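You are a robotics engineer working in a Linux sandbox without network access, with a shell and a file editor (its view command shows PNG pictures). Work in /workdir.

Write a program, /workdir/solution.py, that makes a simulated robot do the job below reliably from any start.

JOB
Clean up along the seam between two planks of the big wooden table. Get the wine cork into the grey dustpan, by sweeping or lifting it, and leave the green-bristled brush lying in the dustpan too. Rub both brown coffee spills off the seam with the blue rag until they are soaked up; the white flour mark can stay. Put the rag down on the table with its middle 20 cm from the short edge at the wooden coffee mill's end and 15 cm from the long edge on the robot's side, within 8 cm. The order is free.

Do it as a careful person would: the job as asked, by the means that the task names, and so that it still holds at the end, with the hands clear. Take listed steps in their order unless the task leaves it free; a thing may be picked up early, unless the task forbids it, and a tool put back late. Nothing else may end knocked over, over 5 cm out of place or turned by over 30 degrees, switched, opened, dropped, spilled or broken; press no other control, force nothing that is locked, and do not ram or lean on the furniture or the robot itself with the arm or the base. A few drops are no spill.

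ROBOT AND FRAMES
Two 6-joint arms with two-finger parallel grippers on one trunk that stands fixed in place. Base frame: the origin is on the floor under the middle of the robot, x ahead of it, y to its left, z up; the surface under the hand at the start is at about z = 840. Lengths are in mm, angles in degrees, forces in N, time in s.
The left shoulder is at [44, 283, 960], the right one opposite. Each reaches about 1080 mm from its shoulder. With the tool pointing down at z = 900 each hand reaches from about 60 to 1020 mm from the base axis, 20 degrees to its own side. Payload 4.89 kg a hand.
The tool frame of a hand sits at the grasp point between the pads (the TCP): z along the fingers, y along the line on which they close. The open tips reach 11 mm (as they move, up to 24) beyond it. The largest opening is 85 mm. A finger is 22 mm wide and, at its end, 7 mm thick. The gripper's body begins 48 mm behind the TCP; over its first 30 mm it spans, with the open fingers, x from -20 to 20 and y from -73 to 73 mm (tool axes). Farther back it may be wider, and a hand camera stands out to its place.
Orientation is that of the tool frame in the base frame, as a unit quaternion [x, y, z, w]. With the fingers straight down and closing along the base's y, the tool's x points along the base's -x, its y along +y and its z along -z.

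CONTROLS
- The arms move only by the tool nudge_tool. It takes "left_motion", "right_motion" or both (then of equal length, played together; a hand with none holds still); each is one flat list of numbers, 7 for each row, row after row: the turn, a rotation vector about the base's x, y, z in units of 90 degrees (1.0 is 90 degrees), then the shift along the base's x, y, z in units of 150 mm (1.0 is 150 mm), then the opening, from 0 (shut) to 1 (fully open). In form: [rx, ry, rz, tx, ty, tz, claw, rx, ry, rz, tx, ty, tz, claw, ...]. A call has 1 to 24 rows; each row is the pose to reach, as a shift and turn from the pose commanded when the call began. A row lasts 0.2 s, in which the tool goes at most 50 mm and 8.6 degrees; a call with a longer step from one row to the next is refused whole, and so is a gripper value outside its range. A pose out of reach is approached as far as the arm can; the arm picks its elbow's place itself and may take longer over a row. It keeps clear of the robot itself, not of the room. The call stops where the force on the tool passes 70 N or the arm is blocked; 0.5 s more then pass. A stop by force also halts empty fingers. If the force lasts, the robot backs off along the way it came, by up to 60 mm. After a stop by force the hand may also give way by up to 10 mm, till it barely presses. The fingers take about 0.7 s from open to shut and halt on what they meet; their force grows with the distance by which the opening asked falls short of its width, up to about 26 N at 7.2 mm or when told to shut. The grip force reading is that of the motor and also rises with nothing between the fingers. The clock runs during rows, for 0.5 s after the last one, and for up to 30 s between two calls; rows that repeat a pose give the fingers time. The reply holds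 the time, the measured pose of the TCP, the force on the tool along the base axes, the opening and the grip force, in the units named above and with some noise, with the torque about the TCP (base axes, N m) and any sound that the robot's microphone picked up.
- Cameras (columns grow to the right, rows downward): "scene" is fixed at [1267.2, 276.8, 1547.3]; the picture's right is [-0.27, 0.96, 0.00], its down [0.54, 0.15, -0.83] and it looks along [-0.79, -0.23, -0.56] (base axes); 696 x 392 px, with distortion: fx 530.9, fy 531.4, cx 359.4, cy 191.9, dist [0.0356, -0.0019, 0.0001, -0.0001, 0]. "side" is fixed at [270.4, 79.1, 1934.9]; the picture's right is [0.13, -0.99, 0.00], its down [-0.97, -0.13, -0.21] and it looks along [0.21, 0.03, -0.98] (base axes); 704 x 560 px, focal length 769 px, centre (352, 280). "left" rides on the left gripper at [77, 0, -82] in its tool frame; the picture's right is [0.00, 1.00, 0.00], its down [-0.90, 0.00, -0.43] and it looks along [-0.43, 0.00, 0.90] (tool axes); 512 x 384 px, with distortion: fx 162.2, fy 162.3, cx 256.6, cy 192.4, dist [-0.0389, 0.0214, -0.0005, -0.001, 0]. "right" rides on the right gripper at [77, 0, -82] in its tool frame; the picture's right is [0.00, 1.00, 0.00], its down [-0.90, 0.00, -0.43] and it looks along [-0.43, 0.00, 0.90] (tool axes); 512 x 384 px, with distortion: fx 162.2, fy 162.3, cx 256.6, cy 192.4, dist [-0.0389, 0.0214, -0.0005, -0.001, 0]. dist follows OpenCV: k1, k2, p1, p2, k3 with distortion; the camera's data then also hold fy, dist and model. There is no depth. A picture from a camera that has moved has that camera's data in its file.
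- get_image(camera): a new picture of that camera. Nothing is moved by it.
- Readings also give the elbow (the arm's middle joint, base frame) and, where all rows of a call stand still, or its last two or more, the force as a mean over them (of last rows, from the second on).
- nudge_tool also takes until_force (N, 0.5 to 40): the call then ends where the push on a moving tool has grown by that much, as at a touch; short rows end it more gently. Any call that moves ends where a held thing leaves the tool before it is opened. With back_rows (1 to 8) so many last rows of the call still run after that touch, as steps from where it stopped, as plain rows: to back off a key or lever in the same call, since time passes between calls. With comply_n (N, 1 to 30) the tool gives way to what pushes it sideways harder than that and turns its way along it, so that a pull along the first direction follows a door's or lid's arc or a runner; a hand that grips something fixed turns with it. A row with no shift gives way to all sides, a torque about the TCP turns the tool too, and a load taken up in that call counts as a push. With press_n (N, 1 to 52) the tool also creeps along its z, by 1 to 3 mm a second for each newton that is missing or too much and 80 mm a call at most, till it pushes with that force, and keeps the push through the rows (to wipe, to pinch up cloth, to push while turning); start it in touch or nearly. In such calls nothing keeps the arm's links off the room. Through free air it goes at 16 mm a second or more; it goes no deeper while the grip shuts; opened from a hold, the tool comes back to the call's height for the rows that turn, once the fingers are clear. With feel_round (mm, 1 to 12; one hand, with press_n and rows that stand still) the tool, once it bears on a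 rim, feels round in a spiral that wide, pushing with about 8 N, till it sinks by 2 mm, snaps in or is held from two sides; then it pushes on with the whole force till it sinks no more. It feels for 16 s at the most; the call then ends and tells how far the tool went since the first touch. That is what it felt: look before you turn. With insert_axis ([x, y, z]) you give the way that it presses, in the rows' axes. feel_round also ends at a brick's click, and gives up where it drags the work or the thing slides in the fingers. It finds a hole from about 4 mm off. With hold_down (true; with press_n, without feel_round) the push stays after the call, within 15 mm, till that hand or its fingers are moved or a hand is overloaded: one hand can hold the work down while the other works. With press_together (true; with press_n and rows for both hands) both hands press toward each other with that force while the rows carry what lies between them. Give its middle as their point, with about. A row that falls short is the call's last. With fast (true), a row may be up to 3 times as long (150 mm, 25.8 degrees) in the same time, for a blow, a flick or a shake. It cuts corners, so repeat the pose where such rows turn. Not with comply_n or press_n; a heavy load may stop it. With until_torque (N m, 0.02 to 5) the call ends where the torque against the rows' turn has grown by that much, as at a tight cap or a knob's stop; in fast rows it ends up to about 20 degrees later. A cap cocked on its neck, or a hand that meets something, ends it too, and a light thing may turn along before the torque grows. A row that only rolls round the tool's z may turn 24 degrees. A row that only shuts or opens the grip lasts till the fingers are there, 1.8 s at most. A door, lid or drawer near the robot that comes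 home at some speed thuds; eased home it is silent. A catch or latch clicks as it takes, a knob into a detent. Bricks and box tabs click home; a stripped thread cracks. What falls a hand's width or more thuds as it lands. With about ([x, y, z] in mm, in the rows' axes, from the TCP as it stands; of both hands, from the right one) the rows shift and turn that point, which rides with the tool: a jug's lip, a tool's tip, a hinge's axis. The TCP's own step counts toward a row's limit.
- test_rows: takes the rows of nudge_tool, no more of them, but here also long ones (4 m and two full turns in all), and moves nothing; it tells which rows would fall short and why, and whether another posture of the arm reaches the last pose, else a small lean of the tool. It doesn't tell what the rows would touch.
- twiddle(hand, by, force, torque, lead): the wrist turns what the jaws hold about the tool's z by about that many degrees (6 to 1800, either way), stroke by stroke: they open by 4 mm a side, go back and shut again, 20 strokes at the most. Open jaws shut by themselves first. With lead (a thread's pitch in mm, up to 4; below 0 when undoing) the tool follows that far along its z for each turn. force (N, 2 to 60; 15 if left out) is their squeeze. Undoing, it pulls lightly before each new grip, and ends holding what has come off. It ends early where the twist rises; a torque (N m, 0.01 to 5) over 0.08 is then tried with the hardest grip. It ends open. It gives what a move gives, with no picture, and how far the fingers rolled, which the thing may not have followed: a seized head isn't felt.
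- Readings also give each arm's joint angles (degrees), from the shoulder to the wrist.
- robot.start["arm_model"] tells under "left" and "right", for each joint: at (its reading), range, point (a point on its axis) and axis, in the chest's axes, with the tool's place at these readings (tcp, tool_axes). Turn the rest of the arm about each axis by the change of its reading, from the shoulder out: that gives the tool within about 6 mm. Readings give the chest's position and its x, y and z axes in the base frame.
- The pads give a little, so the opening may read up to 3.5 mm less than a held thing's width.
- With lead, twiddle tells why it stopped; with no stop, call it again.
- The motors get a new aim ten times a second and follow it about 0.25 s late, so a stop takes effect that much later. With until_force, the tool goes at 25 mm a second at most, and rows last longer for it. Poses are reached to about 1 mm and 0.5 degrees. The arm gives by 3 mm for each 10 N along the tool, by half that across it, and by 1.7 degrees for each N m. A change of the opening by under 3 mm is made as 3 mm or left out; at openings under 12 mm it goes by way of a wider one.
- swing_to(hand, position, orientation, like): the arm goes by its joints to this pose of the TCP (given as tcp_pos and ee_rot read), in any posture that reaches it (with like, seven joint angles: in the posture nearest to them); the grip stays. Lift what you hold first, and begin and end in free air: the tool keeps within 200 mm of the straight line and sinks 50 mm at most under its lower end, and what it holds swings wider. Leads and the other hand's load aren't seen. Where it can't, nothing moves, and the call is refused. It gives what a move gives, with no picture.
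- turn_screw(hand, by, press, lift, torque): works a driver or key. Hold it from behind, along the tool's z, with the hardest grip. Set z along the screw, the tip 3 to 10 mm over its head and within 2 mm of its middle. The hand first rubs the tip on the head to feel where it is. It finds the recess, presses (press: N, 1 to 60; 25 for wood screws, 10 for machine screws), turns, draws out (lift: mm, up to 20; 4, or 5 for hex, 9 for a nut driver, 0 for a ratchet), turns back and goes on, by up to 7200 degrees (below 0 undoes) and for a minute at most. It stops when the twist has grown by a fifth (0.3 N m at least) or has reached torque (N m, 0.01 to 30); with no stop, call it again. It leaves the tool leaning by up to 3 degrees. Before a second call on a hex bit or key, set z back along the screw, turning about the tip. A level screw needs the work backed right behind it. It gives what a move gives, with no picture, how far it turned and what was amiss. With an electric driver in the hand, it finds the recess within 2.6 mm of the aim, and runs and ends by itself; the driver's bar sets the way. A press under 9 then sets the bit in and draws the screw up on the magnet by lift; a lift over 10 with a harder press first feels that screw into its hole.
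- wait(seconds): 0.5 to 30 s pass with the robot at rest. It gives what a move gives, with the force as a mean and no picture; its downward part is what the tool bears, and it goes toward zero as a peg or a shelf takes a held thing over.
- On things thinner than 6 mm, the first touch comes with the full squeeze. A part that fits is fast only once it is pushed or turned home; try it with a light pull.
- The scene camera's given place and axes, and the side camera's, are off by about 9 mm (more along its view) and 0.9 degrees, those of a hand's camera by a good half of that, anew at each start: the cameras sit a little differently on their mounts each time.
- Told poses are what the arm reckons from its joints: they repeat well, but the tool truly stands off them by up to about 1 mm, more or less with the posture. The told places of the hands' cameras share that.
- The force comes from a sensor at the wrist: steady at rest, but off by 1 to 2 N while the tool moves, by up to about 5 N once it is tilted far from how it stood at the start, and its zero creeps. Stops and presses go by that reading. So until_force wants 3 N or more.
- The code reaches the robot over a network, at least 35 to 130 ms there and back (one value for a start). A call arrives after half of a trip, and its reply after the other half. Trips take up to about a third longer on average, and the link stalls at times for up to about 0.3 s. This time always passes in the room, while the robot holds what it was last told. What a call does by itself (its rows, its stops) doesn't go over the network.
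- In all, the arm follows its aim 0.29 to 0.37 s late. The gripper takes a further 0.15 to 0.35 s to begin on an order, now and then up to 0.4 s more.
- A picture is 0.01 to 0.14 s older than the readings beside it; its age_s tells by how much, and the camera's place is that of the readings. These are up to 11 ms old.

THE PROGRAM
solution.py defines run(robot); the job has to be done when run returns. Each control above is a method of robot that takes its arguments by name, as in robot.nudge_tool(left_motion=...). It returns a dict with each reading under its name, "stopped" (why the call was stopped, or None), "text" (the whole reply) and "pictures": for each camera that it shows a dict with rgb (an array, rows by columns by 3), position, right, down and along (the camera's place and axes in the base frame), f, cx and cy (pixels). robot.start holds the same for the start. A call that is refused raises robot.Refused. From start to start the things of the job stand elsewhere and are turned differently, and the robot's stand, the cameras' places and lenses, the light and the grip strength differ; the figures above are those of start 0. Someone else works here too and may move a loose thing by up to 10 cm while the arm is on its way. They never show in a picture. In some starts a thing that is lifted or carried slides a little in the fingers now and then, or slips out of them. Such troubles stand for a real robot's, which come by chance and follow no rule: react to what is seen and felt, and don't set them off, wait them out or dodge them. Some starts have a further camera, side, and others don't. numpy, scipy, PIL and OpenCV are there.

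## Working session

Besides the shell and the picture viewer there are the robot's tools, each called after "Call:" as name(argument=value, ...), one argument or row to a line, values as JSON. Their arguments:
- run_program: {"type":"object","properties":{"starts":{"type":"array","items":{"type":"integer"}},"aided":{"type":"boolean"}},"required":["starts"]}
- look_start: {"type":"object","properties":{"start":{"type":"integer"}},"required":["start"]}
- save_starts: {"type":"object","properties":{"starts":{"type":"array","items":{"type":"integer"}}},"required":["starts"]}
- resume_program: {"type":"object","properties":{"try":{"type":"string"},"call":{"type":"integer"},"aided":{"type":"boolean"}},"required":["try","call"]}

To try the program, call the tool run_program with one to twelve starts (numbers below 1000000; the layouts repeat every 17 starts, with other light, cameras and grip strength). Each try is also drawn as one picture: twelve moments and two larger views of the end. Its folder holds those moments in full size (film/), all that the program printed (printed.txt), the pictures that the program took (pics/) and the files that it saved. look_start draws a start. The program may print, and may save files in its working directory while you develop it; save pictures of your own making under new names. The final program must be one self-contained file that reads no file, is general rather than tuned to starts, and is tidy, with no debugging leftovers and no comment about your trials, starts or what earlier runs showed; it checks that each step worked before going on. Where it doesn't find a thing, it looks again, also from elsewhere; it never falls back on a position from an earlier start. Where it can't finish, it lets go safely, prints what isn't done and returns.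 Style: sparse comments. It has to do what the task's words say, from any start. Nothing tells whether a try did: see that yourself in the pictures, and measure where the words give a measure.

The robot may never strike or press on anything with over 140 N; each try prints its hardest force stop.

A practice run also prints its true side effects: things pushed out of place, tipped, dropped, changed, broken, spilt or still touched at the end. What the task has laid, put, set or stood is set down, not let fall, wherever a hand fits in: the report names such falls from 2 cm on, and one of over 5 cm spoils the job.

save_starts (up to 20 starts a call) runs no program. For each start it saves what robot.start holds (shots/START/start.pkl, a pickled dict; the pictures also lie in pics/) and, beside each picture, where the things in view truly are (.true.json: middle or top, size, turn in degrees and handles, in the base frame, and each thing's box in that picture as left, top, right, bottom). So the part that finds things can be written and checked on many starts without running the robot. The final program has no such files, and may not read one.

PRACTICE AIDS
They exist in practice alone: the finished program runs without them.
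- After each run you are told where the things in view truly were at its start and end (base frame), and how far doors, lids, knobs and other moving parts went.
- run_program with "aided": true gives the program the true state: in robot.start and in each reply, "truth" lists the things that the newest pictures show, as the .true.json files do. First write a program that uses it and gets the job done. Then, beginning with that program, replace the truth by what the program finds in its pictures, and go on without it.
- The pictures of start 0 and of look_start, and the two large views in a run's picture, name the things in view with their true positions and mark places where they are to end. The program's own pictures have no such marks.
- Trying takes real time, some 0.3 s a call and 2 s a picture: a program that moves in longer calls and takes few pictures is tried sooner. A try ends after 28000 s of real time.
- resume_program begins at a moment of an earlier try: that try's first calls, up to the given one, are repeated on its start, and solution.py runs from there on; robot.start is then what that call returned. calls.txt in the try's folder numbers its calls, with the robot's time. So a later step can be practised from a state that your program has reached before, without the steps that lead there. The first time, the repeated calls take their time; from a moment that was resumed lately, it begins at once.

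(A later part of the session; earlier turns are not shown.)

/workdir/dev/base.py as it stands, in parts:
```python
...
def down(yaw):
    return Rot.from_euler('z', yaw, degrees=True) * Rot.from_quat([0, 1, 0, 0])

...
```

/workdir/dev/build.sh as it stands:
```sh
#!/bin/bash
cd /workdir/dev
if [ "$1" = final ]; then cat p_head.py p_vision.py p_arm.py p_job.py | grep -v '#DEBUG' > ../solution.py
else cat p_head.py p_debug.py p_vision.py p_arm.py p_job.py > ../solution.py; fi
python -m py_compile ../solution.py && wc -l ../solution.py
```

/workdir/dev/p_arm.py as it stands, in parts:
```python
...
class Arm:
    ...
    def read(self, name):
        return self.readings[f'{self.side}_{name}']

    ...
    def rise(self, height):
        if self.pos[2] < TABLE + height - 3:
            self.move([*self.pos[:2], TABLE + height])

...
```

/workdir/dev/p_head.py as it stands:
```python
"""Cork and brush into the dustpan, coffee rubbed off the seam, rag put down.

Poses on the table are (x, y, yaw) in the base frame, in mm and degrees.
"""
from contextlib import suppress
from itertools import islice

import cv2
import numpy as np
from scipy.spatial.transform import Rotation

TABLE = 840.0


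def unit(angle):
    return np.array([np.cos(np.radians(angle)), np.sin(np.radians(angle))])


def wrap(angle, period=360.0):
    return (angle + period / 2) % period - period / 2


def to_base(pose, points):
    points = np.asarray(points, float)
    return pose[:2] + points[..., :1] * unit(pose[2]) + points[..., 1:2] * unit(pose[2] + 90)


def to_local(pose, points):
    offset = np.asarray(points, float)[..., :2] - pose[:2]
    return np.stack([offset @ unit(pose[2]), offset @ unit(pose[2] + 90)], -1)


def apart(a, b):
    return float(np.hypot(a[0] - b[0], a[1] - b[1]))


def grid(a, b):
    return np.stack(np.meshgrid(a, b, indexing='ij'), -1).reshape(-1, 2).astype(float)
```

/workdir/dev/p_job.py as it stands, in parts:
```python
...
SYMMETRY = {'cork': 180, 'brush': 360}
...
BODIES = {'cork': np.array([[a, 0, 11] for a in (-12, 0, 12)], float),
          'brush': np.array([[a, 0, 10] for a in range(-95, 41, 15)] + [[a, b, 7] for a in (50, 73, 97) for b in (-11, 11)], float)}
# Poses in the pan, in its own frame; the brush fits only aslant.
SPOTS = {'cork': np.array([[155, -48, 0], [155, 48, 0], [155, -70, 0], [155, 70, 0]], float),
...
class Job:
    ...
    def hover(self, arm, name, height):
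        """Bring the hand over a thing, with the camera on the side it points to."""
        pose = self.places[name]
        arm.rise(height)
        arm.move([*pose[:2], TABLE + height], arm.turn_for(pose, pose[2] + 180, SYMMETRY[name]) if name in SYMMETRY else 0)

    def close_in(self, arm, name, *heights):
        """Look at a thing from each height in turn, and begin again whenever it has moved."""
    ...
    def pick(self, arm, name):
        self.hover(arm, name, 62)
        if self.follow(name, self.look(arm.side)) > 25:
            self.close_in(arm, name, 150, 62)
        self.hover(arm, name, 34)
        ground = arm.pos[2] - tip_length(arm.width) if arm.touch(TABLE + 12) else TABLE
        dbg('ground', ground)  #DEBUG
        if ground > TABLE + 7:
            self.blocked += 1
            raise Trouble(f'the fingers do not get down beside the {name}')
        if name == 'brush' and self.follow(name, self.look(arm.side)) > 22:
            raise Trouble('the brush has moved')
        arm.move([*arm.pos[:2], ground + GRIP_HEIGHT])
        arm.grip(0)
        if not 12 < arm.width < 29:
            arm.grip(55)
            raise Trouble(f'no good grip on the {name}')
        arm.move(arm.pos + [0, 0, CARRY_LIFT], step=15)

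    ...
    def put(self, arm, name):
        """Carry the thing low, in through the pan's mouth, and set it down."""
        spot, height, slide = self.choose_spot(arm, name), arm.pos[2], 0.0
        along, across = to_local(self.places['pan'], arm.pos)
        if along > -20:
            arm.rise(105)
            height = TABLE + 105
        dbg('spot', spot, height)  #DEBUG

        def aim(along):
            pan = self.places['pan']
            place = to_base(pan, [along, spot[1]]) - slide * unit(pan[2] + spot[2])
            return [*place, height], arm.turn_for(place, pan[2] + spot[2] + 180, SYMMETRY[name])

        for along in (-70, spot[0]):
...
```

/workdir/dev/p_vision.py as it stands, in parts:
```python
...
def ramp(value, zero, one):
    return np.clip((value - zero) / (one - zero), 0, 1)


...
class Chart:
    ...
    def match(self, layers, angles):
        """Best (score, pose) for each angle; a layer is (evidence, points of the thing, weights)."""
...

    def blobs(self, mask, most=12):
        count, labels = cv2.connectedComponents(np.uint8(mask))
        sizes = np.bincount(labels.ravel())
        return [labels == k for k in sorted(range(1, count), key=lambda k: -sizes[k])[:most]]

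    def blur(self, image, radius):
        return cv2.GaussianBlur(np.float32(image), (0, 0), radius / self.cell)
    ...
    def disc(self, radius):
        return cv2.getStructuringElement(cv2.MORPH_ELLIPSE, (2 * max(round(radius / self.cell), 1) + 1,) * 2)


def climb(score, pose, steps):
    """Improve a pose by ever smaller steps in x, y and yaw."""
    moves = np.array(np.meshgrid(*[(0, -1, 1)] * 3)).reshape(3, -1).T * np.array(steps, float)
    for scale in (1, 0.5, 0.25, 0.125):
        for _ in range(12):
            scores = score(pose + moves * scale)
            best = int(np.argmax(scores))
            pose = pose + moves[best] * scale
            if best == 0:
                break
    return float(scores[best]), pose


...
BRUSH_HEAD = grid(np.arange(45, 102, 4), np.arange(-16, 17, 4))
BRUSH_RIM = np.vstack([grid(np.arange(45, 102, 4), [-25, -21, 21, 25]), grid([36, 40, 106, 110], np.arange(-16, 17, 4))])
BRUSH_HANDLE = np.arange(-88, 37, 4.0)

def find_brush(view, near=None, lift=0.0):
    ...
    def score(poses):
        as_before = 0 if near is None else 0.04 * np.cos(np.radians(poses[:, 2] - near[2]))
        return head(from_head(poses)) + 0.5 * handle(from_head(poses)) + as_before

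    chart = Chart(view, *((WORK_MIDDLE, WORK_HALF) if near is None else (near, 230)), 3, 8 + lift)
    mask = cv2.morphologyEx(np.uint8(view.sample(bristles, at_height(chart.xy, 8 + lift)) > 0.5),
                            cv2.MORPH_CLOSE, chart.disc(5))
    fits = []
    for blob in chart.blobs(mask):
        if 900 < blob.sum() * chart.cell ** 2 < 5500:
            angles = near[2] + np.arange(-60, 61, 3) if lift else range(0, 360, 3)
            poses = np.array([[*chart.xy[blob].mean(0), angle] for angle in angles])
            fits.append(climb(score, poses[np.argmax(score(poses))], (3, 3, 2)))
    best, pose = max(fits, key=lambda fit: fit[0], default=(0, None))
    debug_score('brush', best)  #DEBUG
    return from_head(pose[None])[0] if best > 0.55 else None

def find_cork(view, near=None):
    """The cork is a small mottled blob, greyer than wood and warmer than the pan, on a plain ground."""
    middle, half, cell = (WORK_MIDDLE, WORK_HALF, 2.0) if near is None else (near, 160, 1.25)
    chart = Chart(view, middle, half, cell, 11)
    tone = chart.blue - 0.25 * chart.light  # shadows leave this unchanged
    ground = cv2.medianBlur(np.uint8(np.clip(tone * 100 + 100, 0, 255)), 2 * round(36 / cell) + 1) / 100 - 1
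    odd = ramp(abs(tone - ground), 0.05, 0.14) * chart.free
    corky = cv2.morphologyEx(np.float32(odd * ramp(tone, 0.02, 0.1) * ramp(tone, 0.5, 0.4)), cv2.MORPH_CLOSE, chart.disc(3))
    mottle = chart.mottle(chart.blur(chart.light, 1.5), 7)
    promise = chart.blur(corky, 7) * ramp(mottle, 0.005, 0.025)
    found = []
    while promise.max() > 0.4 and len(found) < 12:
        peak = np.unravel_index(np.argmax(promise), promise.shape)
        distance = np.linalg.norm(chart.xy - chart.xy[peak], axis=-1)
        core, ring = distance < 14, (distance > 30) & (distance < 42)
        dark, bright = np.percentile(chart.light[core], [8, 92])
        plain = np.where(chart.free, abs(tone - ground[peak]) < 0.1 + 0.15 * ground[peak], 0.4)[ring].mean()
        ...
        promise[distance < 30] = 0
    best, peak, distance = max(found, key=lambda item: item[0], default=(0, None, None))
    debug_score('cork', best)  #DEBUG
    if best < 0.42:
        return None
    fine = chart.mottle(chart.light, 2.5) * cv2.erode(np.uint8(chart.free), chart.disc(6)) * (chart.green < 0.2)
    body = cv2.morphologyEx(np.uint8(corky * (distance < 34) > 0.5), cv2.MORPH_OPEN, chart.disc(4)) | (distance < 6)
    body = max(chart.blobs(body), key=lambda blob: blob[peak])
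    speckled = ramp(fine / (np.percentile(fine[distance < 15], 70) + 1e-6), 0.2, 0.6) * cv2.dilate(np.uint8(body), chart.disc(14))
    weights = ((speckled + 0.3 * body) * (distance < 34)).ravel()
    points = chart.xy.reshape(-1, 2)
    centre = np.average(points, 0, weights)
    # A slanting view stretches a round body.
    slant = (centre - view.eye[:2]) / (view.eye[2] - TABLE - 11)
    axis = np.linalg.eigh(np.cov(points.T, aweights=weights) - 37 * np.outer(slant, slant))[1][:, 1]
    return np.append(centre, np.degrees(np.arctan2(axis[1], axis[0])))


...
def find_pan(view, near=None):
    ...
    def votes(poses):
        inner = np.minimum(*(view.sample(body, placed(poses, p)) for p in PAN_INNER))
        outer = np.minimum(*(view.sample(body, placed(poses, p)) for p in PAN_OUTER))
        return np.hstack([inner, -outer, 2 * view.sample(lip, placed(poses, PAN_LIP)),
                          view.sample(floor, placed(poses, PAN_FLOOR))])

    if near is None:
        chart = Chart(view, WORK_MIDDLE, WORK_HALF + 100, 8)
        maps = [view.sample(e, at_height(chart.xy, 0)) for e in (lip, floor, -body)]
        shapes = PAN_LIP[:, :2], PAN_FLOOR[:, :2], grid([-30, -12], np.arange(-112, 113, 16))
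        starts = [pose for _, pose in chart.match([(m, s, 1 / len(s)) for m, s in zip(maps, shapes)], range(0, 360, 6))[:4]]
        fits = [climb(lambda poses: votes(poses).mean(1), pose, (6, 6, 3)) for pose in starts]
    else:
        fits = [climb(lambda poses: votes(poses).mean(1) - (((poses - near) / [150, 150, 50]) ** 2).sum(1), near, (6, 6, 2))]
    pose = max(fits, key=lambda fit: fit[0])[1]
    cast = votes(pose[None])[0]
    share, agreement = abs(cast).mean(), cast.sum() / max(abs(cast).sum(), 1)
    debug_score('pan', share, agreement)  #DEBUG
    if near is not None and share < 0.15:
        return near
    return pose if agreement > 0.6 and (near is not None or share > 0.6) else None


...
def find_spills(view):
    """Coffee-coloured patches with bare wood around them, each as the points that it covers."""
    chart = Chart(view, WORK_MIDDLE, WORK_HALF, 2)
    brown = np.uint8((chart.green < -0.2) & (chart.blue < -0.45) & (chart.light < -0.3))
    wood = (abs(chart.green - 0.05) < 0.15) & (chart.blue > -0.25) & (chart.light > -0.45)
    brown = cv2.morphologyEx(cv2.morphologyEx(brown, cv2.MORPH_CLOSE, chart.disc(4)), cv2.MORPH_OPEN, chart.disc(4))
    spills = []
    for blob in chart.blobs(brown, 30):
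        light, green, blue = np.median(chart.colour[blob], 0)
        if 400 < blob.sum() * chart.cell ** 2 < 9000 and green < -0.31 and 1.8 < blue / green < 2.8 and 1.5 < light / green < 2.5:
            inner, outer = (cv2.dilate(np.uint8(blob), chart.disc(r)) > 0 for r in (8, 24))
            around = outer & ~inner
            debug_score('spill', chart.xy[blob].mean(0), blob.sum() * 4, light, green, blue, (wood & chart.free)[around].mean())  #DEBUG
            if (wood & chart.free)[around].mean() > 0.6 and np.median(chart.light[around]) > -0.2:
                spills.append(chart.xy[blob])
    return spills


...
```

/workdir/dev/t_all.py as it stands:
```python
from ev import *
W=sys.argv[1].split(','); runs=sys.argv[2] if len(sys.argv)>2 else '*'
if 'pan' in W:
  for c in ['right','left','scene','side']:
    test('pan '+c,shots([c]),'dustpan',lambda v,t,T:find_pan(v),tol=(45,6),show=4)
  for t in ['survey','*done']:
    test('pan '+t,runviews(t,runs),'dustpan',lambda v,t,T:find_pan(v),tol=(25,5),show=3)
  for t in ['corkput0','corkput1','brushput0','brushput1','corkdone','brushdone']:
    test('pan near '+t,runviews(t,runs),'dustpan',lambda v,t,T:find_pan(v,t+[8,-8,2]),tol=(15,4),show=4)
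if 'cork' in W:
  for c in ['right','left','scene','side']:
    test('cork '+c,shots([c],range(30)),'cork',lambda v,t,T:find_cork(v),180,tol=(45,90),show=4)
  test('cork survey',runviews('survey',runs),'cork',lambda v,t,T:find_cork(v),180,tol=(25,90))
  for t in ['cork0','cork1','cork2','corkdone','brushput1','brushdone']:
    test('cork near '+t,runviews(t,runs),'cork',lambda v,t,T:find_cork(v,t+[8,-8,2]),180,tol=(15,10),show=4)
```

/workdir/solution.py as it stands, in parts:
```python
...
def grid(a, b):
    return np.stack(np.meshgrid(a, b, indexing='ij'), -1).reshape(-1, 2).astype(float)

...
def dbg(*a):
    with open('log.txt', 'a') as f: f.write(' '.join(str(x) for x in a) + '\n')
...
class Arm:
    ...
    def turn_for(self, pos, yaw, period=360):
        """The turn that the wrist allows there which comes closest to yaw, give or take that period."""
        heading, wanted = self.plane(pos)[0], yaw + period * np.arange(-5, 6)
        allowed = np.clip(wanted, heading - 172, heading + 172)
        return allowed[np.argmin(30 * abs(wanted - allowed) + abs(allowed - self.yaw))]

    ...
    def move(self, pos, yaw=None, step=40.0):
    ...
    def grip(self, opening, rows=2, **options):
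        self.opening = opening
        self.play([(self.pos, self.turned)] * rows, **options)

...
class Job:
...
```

```bash
cd /workdir; for s in 105 112 114; do echo == $s; grep -n -E 'look|until_force' runs/009_start$s/log.txt | sed -e "s/('e rag.*//" | awk '/look/{match($0,/stpan[^)]*/); p=substr($0,RSTART,RLENGTH); if(p!=q){print prev; print last; print $0}; q=p; prev=$0; next}{last=$0}' | cut -c1-220; done
```

```text
== 105


3:  look 1 corksurvey [('cork', [543.0, 18.0, 850.0], -5.0, 0), ('stpan', [500.0, 358.0, 872.0], -90.0, 0), ('brush', [463.0, -219.0, 846.0], -40.0, 0), 
129:  look 18 looksat [('cork', [551.0, 337.0, 854.0], -90.0, 0), ('stpan', [500.0, 358.0, 872.0], -90.0, 0), ('brush', [497.0, 294.0, 849.0], 145.0, 0), 
134:  t=168.4 r [667.3, 183.0, 871.7] yaw=0 F=[0.4, -0.4, 1.6] w=3.2 {'until_force': 4} stopped in row 11 (right hand): the force on the tool changed by as much as was asked; the commanded pose now 
144:  look 19 looksat [('cork', [545.0, 342.0, 854.0], -91.0, 0), ('stpan', [494.0, 364.0, 872.0], -91.0, 0), ('brush', [491.0, 300.0, 849.0], 144.0, 0), 
== 112


3:  look 1 corksurvey [('cork', [517.0, -46.0, 850.0], -168.0, 0), ('stpan', [500.0, 308.0, 872.0], -90.0, 0), ('brush', [472.0, -228.0, 846.0], -150.0, 0), 
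211:  look 30 looksat [('cork', [551.0, 292.0, 854.0], -89.0, 0), ('stpan', [500.0, 308.0, 872.0], -90.0, 0), ('brush', [493.0, 245.0, 849.0], 149.0, 0), 
216:  t=214.6 r [680.8, 130.9, 868.7] yaw=-0 F=[-0.5, 0.8, 2.0] w=2.7 {'until_force': 4} stopped in row 12 (right hand): the force on the tool changed by as much as was asked; the commanded pose now 
226:  look 31 looksat [('cork', [546.0, 290.0, 854.0], -91.0, 0), ('stpan', [496.0, 308.0, 872.0], -92.0, 0), ('brush', [487.0, 245.0, 849.0], 148.0, 0), 
== 114


3:  look 1 corksurvey [('cork', [548.0, -25.0, 850.0], -64.0, 0), ('stpan', [500.0, 308.0, 872.0], -90.0, 0), ('brush', [422.0, -189.0, 846.0], -100.0, 0), 
157:  look 22 looksat [('cork', [556.0, 300.0, 854.0], -90.0, 0), ('stpan', [500.0, 308.0, 872.0], -90.0, 0), ('brush', [504.0, 253.0, 850.0], -36.0, 3), 
162:  t=186.3 r [669.4, 143.5, 869.2] yaw=0 F=[0.1, 0.2, 2.5] w=2.8 {'until_force': 4} stopped in row 12 (right hand): the force on the tool changed by as much as was asked; the commanded pose now 
173:  look 23 looksat [('cork', [554.0, 300.0, 854.0], -91.0, 0), ('stpan', [498.0, 308.0, 872.0], -91.0, 0), ('brush', [502.0, 254.0, 850.0], -36.0, 3), 
```

```bash
cd /workdir/dev; python - <<'E'
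s=open('p_job.py').read()
s=s.replace("if ground > TABLE + 7:","if ground > TABLE + 9:")
s=s.replace("""        if along > -20:
            arm.rise(105)
""","""        if along > -20 and (abs(across) > 60 or along > 200):
            arm.rise(105)
""")
s=s.replace('''        """Carry the thing low, in through the pan's mouth, and set it down."""''','''        """Carry the thing in through the pan's mouth, low unless a wall is in the way, and set it down."""''')
open('p_job.py','w').write(s)
s=open('p_vision.py').read()
s=s.replace("near is not None and share < 0.15","near is not None and share < 0.2")
open('p_vision.py','w').write(s)
E
cat c14.py; python c14.py '009_start1[01][3470]'
```

```text
from t2 import *
A=[];B=[];C=[]
cm=lambda a,k: cv2.applyColorMap(np.uint8(np.clip(a*k+128,0,255)),cv2.COLORMAP_JET)[::-1,::-1]
for nm,v,T,d in runviews('looksat',sys.argv[1]):
    if d['readings']['right_grip_width']<1: continue
    c=d['spills'][0].mean(0)
    chart=Chart(v,c,90,1.2)
    tone=chart.blue-.25*chart.light
    g=np.ma.median(np.ma.array(tone,mask=~chart.free|(abs(tone)>.18)),1).filled(0)[:,None]
    A.append(lab(v.sample(d['pic']['rgb'],at_height(chart.xy,0))[::-1,::-1,::-1],nm[9:-8])); B.append(cm(chart.blur(tone-g,2),1000)); C.append(cv2.resize(d['pic']['rgb'][...,::-1],(151,113)))
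n=min(len(A),10); cv2.imwrite('o.png',mont(C[:n]+A[:n]+B[:n],n))
```

View /workdir/dev/o.png

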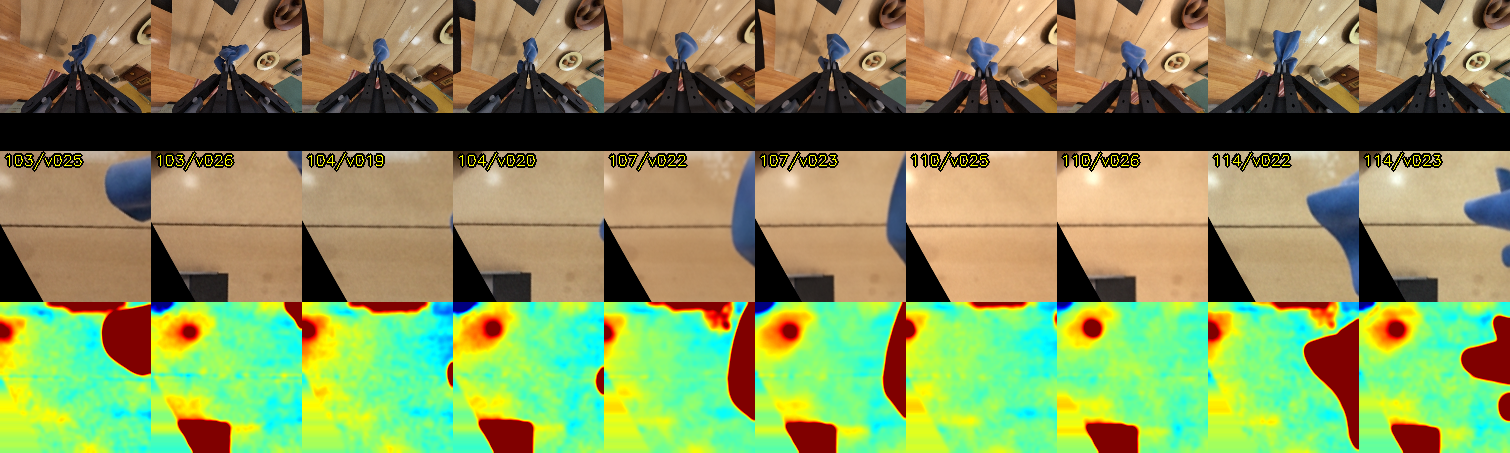

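```bash
cd /workdir/dev; ./build.sh; cat > inject.py <<'E'


DONE = set()
_look = Job.look
def look(self, camera):
    arm = {'left': self.left, 'right': self.right}.get(camera)
    if arm is not None and arm.holding:
        key = 'rag' if arm is self.right and arm.width < 10 else 'thing'
        if key not in DONE:
            DONE.add(key)
            arm.grip(40)
            arm.grip(0)
            dbg('INJECTED', key)
    return _look(self, camera)
Job.look = look
E
cat inject.py >> ../solution.py; python -m py_compile ../solution.py
```

```text
883 ../solution.py
```

Call:
run_program(
  starts=[116,118],
  aided=true,
)

```text
start 116: the program ran to its end; ended at 288 s after 135 calls; force stops 0; side effects: none; picture: runs/010_start116/film.png
truly, at the start (base frame, mm): cork middle [516.0, -54.0, 850.0], turned 107.0 degrees; dustpan middle [500.0, 308.0, 872.0], turned -90.0 degrees; pastry brush middle [507.0, -170.0, 846.0], turned -148.0 degrees; blue rag middle [767.0, -258.0, 841.0], its own corners [[880.0, -347.0, 841.0], [858.0, -151.0, 841.0], [661.0, -172.0, 841.0], [683.0, -368.0, 841.0]], 100% lying open; preparing table top [830.0, 680.0, 840.0], turned 90.0 degrees
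truly, at the end (base frame, mm): cork middle [535.0, 306.0, 854.0], turned 90.0 degrees; dustpan middle [489.0, 319.0, 872.0], turned -89.0 degrees; pastry brush middle [492.0, 255.0, 849.0], turned 147.0 degrees; blue rag middle [537.0, -183.0, 854.0], its own corners [[550.0, -195.0, 841.0], [597.0, -185.0, 843.0], [503.0, -146.0, 841.0], [485.0, -133.0, 848.0]], 20% lying open; preparing table top [830.0, 680.0, 840.0], turned 90.0 degrees
truly, parts that move: coffee mill drawer slides from 0 (shut) to 70 (open) mm: 0 at the start, 0 to 0 on the way, 0 at the end
TROUBLE the cork has slipped out
TROUBLE the cork is not where it was
Done: cork into the dustpan
Done: brush into the dustpan
Done: spills rubbed off
Done: rag put down

start 118: the program ran to its end; ended at 301 s after 142 calls; force stops 0; side effects: none; picture: runs/010_start118/film.png
truly, at the start (base frame, mm): cork middle [516.0, 63.0, 850.0], turned -46.0 degrees; dustpan middle [500.0, 308.0, 872.0], turned -90.0 degrees; pastry brush middle [460.0, -153.0, 846.0], turned -175.0 degrees; blue rag middle [767.0, -258.0, 841.0], its own corners [[880.0, -347.0, 841.0], [858.0, -151.0, 841.0], [661.0, -172.0, 841.0], [683.0, -368.0, 841.0]], 100% lying open; preparing table top [830.0, 680.0, 840.0], turned 90.0 degrees; walnut middle [802.0, 252.0, 857.0], turned -166.0 degrees; nut bowl middle [830.0, 270.0, 859.0], turned 90.0 degrees; walnut middle [830.0, 303.0, 857.0], turned 86.0 degrees; walnut middle [845.0, 261.0, 859.0], turned -31.0 degrees
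truly, at the end (base frame, mm): cork middle [546.0, 294.0, 854.0], turned -89.0 degrees; dustpan middle [499.0, 308.0, 872.0], turned -90.0 degrees; pastry brush middle [495.0, 249.0, 849.0], turned 147.0 degrees; blue rag middle [522.0, -175.0, 853.0], its own corners [[511.0, -207.0, 842.0], [582.0, -188.0, 856.0], [524.0, -173.0, 841.0], [468.0, -156.0, 841.0]], 28% lying open
truly, parts that move: coffee mill drawer slides from 0 (shut) to 70 (open) mm: 0 at the start, 0 to 0 on the way, 0 at the end
TROUBLE the cork has slipped out
TROUBLE the cork is not where it was
Done: cork into the dustpan
Done: brush into the dustpan
Done: spills rubbed off
Done: rag put down
```

View /workdir/runs/010_start116/film.png

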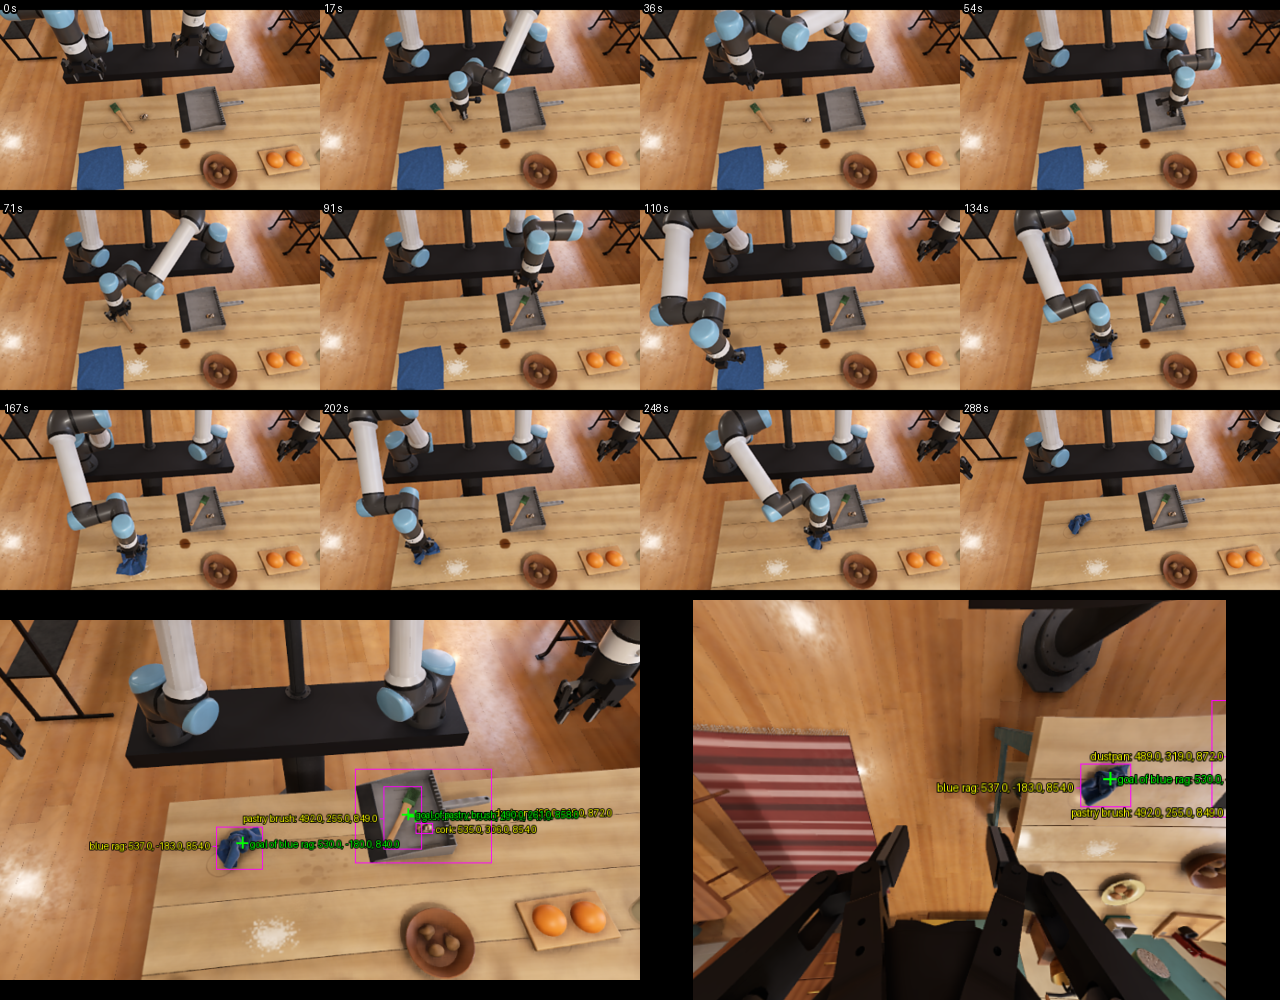

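```bash
cd /workdir; grep -n -A70 'INJECTED rag' runs/010_start116/log.txt | sed -e "s/\[('cork.*('stpan/('stpan/" -e "s/('brush[^)]*), //" | cut -c1-200
```

```text
170:INJECTED rag
171-  look 24 look ('stpan', [500.0, 308.0, 872.0], -90.0, 0), ('e rag', [679.0, -238.0, 856.0], None, None)]
172-    score stain [-0.021, -0.018, -0.01, -0.002] 1.0
173-stain 0.0
174-  t=189.1 r [569.7, -40.0, 1180.7] yaw=0 F=[0.3, -0.8, -0.9] w=0.0  
175-  look 25 look ('stpan', [500.0, 308.0, 872.0], -90.0, 0), ('e rag', [679.0, -238.0, 856.0], None, None)]
176-survey rag [ 672.5 -247.     0. ]
177-  t=191.7 r [672.6, -247.1, 1059.3] yaw=0 F=[-0.1, -0.3, -0.3] w=68.4  
178-  look 26 look ('stpan', [500.0, 308.0, 872.0], -90.0, 0), ('e rag', [679.0, -238.0, 856.0], None, None)]
179-follow rag [ 677.1 -248.1    0. ]
180-  t=193.5 r [677.0, -247.9, 949.7] yaw=0 F=[0.4, -0.3, -0.5] w=68.4  
181-  look 27 look ('stpan', [500.0, 308.0, 872.0], -90.0, 0), ('e rag', [679.0, -238.0, 856.0], None, None)]
182-follow rag [ 677.2 -243.7    0. ]
183-  t=195.1 r [677.3, -247.8, 890.0] yaw=0 F=[0.5, 0.2, -0.7] w=68.4  
184-  t=198.2 r [677.2, -247.6, 860.8] yaw=0 F=[0.3, -0.4, 2.1] w=68.8 {'until_force': 4} stopped in row 13 (right hand): the force on the tool changed by as much as was asked; the commanded pose now 
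185-  t=202.1 r [678.1, -247.7, 867.8] yaw=-0 F=[0.0, 1.2, 7.5] w=7.9 {'press_n': 8} 
186-  t=204.2 r [677.1, -247.8, 1036.0] yaw=-0 F=[0.5, -0.7, -0.9] w=7.2  
187-  t=207.5 r [664.6, 124.3, 1040.1] yaw=0 F=[0.2, -0.7, -1.0] w=7.2  
188-  t=209.4 r [664.9, 124.7, 895.4] yaw=0 F=[0.6, 0.1, -0.2] w=7.2  
189-  t=212.2 r [665.2, 125.9, 871.8] yaw=0 F=[0.9, -0.5, 2.0] w=7.2 {'until_force': 4} stopped in row 11 (right hand): the force on the tool changed by as much as was asked; the commanded pose now 
190-  t=217.7 r [677.4, 125.5, 868.0] yaw=0 F=[0.2, 3.2, 9.2] w=7.6 {'press_n': 10} 
191-  t=223.2 r [702.6, 109.0, 867.8] yaw=0 F=[0.1, -4.5, 11.5] w=7.6 {'press_n': 10} 
192-  t=228.7 r [701.8, 161.6, 867.9] yaw=-0 F=[0.4, -4.5, 10.1] w=7.6 {'press_n': 10} 
193-  t=234.2 r [701.2, 128.4, 867.9] yaw=-0 F=[-0.1, 3.0, 9.5] w=7.6 {'press_n': 10} 
194-  t=239.8 r [703.1, 134.2, 867.9] yaw=0 F=[1.4, -4.3, 8.9] w=7.6 {'press_n': 10} 
195-  t=245.3 r [652.2, 137.3, 867.7] yaw=0 F=[2.0, -4.5, 10.2] w=7.6 {'press_n': 10} 
196-  t=247.7 r [639.3, 102.7, 867.7] yaw=0 F=[0.6, 3.0, 9.5] w=7.6 {'press_n': 10} 
197-  t=249.8 r [639.0, 101.9, 1034.5] yaw=0 F=[1.4, -1.0, -0.7] w=7.2  
198-  t=252.9 r [671.0, -20.4, 1040.0] yaw=-60 F=[0.6, 0.1, -0.3] w=6.8  
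199-  look 28 look ('stpan', [489.0, 319.0, 872.0], -89.0, 0), ('e rag', [673.0, -22.0, 1003.0], None, None)]
200-    score stain [-0.016, -0.013, -0.006, 0.001] 1.0
201-stain 0.0
202-  t=256.1 r [530.0, -185.6, 1039.8] yaw=-0 F=[0.7, 0.9, -0.3] w=6.8  
203-  t=258.0 r [529.9, -184.4, 895.1] yaw=-0 F=[0.5, -0.6, -0.2] w=6.8  
204-  t=260.6 r [531.0, -184.3, 873.9] yaw=-0 F=[0.2, -0.5, 1.6] w=6.8 {'until_force': 4} stopped in row 10 (right hand): the force on the tool changed by as much as was asked; the commanded pose now 
205-  t=261.6 r [530.1, -184.5, 878.4] yaw=-0 F=[1.0, 0.2, -0.9] w=6.8  
206-  t=263.5 r [530.2, -184.6, 878.4] yaw=-0 F=[1.0, 0.0, -0.9] w=60.4  
207-  t=265.8 r [529.5, -184.8, 1100.4] yaw=-0 F=[0.5, -0.3, 0.1] w=60.4  
208-  t=266.7 r [530.6, -184.9, 1100.1] yaw=0 F=[0.9, -0.2, -0.5] w=60.4  
209-  look 29 look ('stpan', [489.0, 319.0, 872.0], -89.0, 0), ('e rag', [537.0, -183.0, 854.0], None, None)]
210-follow rag [ 536.  -193.7    0. ]
211-    score corner 1.592 [0.921, 1.0, -0.671, -0.597, 1.0, 1.0]
212-corner [ 385. -385.    0.]
213-  t=270.2 r [469.4, -579.7, 1179.7] yaw=0 F=[0.5, 0.5, -0.5] w=60.4  
214-  t=274.1 l [569.9, 39.3, 1179.8] yaw=-0 F=[-0.1, 0.0, 0.2] w=0.0  
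215-  look 30 corklook ('stpan', [489.0, 319.0, 872.0], -89.0, 0), ('e rag', [537.0, -183.0, 854.0], None, None)]
216-    score pan 0.996 0.923
217-survey pan [493.2 146.5  91.1]
218-    score cork 0.773
219-survey cork [535.1 304.5  86.9]
220-    score brush 1.411
221-survey brush [491.2 253.3 146.8]
222-  t=278.6 l [535.1, 305.3, 990.4] yaw=87 F=[0.0, -0.2, -0.2] w=54.8  
223-  look 31 corklook ('stpan', [489.0, 319.0, 872.0], -89.0, 0), ('e rag', [537.0, -183.0, 854.0], None, None)]
224-    score cork 0.831
225-follow cork [537.3 309.3  89.7]
226-    score pan 0.936 0.909
227-follow pan [494.8 148.8  90.9]
228-  t=283.6 l [491.7, 252.8, 990.0] yaw=-33 F=[0.4, 0.2, 0.1] w=54.8  
229-  look 32 brushlook ('stpan', [489.0, 319.0, 872.0], -89.0, 0), ('e rag', [537.0, -183.0, 854.0], None, None)]
230-    score brush 1.524
231-follow brush [489.6 252.8 146.8]
232-    score pan 0.838 0.831
233-follow pan [491.8 147.2  91.6]
234-  t=285.2 l [491.0, 252.6, 1039.2] yaw=-33 F=[0.1, -0.4, -0.5] w=54.8  
235-  t=288.1 l [470.2, 580.1, 1180.7] yaw=-0 F=[0.3, 0.2, -0.4] w=54.8  
```

```bash
cd /workdir/dev; ./build.sh final; cd ..; grep -n -i -E 'debug|dbg|truth|open\(|pickle' solution.py; awk 'length>120{print FILENAME":"FNR": "length}' solution.py; python -m pyflakes solution.py 2>&1 | head; grep -n '#' solution.py; python - <<'E'
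import ast,re
src=open('/workdir/solution.py').read(); t=ast.parse(src)
names=[n.name for n in ast.walk(t) if isinstance(n,(ast.FunctionDef,ast.ClassDef))]+[x.id for n in t.body if isinstance(n,ast.Assign) for tg in n.targets for x in ast.walk(tg) if isinstance(x,ast.Name)]
print('once only:',[n for n in names if len(re.findall(r'\b'+n+r'\b',src))<2])
for f in ast.walk(t):
    if isinstance(f,ast.FunctionDef):
        st={x.id for x in ast.walk(f) if isinstance(x,ast.Name) and isinstance(x.ctx,ast.Store)}|{a.arg for a in f.args.args}; ld={x.id for x in ast.walk(f) if isinstance(x,ast.Name) and isinstance(x.ctx,ast.Load)}
        if st-ld-{'_'}: print(f.name,st-ld)
E
```

```text
842 ../solution.py
solution.py:190: 121
solution.py:241: 124
solution.py:262: 130
solution.py:313: 124
solution.py:316: 125
solution.py:358: 130
solution.py:531: 132
solution.py:615: 123
python3.13: No module named pyflakes
41:# ---------------------------------------------------------------- pictures
184:# ---------------------------------------------------------------- finding things
188:# The brush points from its middle toward the bristles.
238:    tone = chart.blue - 0.25 * chart.light  # shadows leave this unchanged
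266:    # A slanting view stretches a round body.
272:# The dustpan points from the middle of its lip's edge toward the handle.
382:# ---------------------------------------------------------------- arms
525:# ---------------------------------------------------------------- the job
529:# Discs (along, across, radius) that cover a thing.
532:# Poses in the pan, in its own frame; the brush fits only aslant.
535:# From the table's near corner at the coffee mill's end, which is the end to the robot's right.
567:    # ---- looking
629:    # ---- cork and brush
711:    # ---- spills and rag
740:        # From so near the fingers hide part of the rag: this look only tells whether it has moved.
807:    # ---- keeping at it
834:        # The rag has passed close by the pan, so look into it afresh.
once only: ['run']
blobs {'self'}
```

```bash
cd /workdir/dev; python - <<'E'
def rep(f,pairs):
    s=open(f).read()
    for a,b in pairs:
        assert s.count(a)==1,(a,s.count(a)); s=s.replace(a,b)
    open(f,'w').write(s)
rep('p_vision.py',[
("BRUSH_RIM = np.vstack([grid(np.arange(45, 102, 4), [-25, -21, 21, 25]), grid([36, 40, 106, 110], np.arange(-16, 17, 4))])",
 "BRUSH_RIM = np.vstack([grid(np.arange(45, 102, 4), [-25, -21, 21, 25]),\n                       grid([36, 40, 106, 110], np.arange(-16, 17, 4))])"),
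("    corky = cv2.morphologyEx(np.float32(odd * ramp(tone, 0.02, 0.1) * ramp(tone, 0.5, 0.4)), cv2.MORPH_CLOSE, chart.disc(3))\n",
 "    corky = np.float32(odd * ramp(tone, 0.02, 0.1) * ramp(tone, 0.5, 0.4))\n    corky = cv2.morphologyEx(corky, cv2.MORPH_CLOSE, chart.disc(3))\n"),
("    speckled = ramp(fine / (np.percentile(fine[distance < 15], 70) + 1e-6), 0.2, 0.6) * cv2.dilate(np.uint8(body), chart.disc(14))\n",
 "    usual = np.percentile(fine[distance < 15], 70) + 1e-6\n    speckled = ramp(fine / usual, 0.2, 0.6) * cv2.dilate(np.uint8(body), chart.disc(14))\n"),
("        starts = [pose for _, pose in chart.match([(m, s, 1 / len(s)) for m, s in zip(maps, shapes)], range(0, 360, 6))[:4]]\n        fits = [climb(lambda poses: votes(poses).mean(1), pose, (6, 6, 3)) for pose in starts]\n",
 "        rough = chart.match([(m, s, 1 / len(s)) for m, s in zip(maps, shapes)], range(0, 360, 6))\n        fits = [climb(lambda poses: votes(poses).mean(1), pose, (6, 6, 3)) for _, pose in rough[:4]]\n"),
("        fits = [climb(lambda poses: votes(poses).mean(1) - (((poses - near) / [150, 150, 50]) ** 2).sum(1), near, (6, 6, 2))]\n",
 "        fits = [climb(lambda poses: votes(poses).mean(1) - (((poses - near) / [150, 150, 50]) ** 2).sum(1),\n                      near, (6, 6, 2))]\n"),
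("        if 400 < blob.sum() * chart.cell ** 2 < 9000 and green < -0.31 and 1.8 < blue / green < 2.8 and 1.5 < light / green < 2.5:\n",
 "        coffee = green < -0.31 and 1.8 < blue / green < 2.8 and 1.5 < light / green < 2.5\n        if coffee and 400 < blob.sum() * chart.cell ** 2 < 9000:\n"),
("""    def blobs(self, mask, most=12):
        count, labels = cv2.connectedComponents(np.uint8(mask))
        sizes = np.bincount(labels.ravel())
        return [labels == k for k in sorted(range(1, count), key=lambda k: -sizes[k])[:most]]

""",""),
("def climb(score, pose, steps):","""def blobs(mask, most=12):
    count, labels = cv2.connectedComponents(np.uint8(mask))
    sizes = np.bincount(labels.ravel())
    return [labels == k for k in sorted(range(1, count), key=lambda k: -sizes[k])[:most]]


def climb(score, pose, steps):"""),
])
s=open('p_vision.py').read().replace('chart.blobs(','blobs('); open('p_vision.py','w').write(s)
rep('p_job.py',[
("np.array([[a, 0, 10] for a in range(-95, 41, 15)] + [[a, b, 7] for a in (50, 73, 97) for b in (-11, 11)], float)}",
 "np.array([[a, 0, 10] for a in range(-95, 41, 15)]\n                            + [[a, b, 7] for a in (50, 73, 97) for b in (-11, 11)], float)}"),
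("        arm.rise(height)\n        arm.move([*pose[:2], TABLE + height], arm.turn_for(pose, pose[2] + 180, SYMMETRY[name]) if name in SYMMETRY else 0)\n",
 "        arm.rise(height)\n        yaw = arm.turn_for(pose, pose[2] + 180, SYMMETRY[name]) if name in SYMMETRY else 0\n        arm.move([*pose[:2], TABLE + height], yaw)\n"),
])
E
./build.sh final; cd ..; awk 'length>120{print FILENAME":"FNR": "length}' solution.py; cat -s solution.py | wc -l; grep -n -c '' solution.py; cd dev; python t_all.py pan,cork '009_*' 2>&1 | grep -v '^    ' | cut -c1-170 | head -14; python t2.py spill | grep -v '^    ' | cut -c1-170| head; python t2.py rag | grep -v '^    ' | cut -c1-170| head
```

```text
850 ../solution.py
814
850
pan right ok 50 bad 7 0.27s err [9.2 0.4] [24.8  1.5] score [0.63 0.72] [0.99 0.99]
pan left ok 57 bad 0 0.26s err [5.3 0.4] [13.7  1.1] score [0.67 0.82] [1.05 1.  ]
pan scene ok 57 bad 0 0.26s err [15.5  0.4] [37.3  1.9] score [0.89 0.68] [1.07 1.  ]
pan side ok 49 bad 8 0.26s err [6.7 0.4] [25.2  0.8] score [0.78 0.72] [1.08 1.  ]
pan survey ok 16 bad 1 0.30s err [7.  0.4] [17.6  1.5] score [0.65 0.82] [1.03 0.97]
pan *done ok 0 bad 0 0.00s
pan near corkput0 ok 0 bad 0 0.00s
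pan near corkput1 ok 0 bad 0 0.00s
pan near brushput0 ok 0 bad 0 0.00s
pan near brushput1 ok 0 bad 0 0.00s
pan near corkdone ok 0 bad 0 0.00s
pan near brushdone ok 0 bad 0 0.00s
cork right ok 30 bad 0 0.11s err [7.6 4.9] [14.5 16.7] score [0.57] [0.9]
cork left ok 30 bad 0 0.15s err [7.4 3.9] [14.  19.1] score [0.71] [0.96]
spill right 50 bad 7 0.05s [1.85 2.21] [6.86 9.02] [20.04 22.67]
spill left 50 bad 7 0.06s [1.57 0.55] [8.13 5.44] [25.49 17.06]
spill scene 55 bad 2 0.06s [3.52 3.11] [14.17 14.54] [41.48 32.52]
spill side 57 bad 0 0.06s [2.3  0.79] [9.3 7.4] [27.75 22.08]
spill survey 42 bad 4 0.10s [0.73 0.41] [6.33 8.65] [14.3  21.92]Traceback (most recent call last):
  File "/workdir/dev/t2.py", line 21, in <module>
    e=None if p is None else (apart(p.mean(0),t),len(p)*9)
                              ~~~~~^^^^^^^^^^^^^
  File "<string>", line 34, in apart
IndexError: invalid index to scalar variable.
```

```bash
cd /workdir; python - <<'E'
import re
s=open('solution.py').read()
print('triple blanks',len(re.findall(r'\n\n\n\n',s)), 'trailing ws',len(re.findall(r'[ \t]+\n',s)))
print([n%17 for n in (204,205,206,207,209,211,213,214,215,218,219,220)])
E
md5sum solution.py; cp solution.py dev/final_v1.py
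```

```text
triple blanks 0 trailing ws 0
[0, 1, 2, 3, 5, 7, 9, 10, 11, 14, 15, 16]
a853974b3ffdb875572d995d890526fd  solution.py
```

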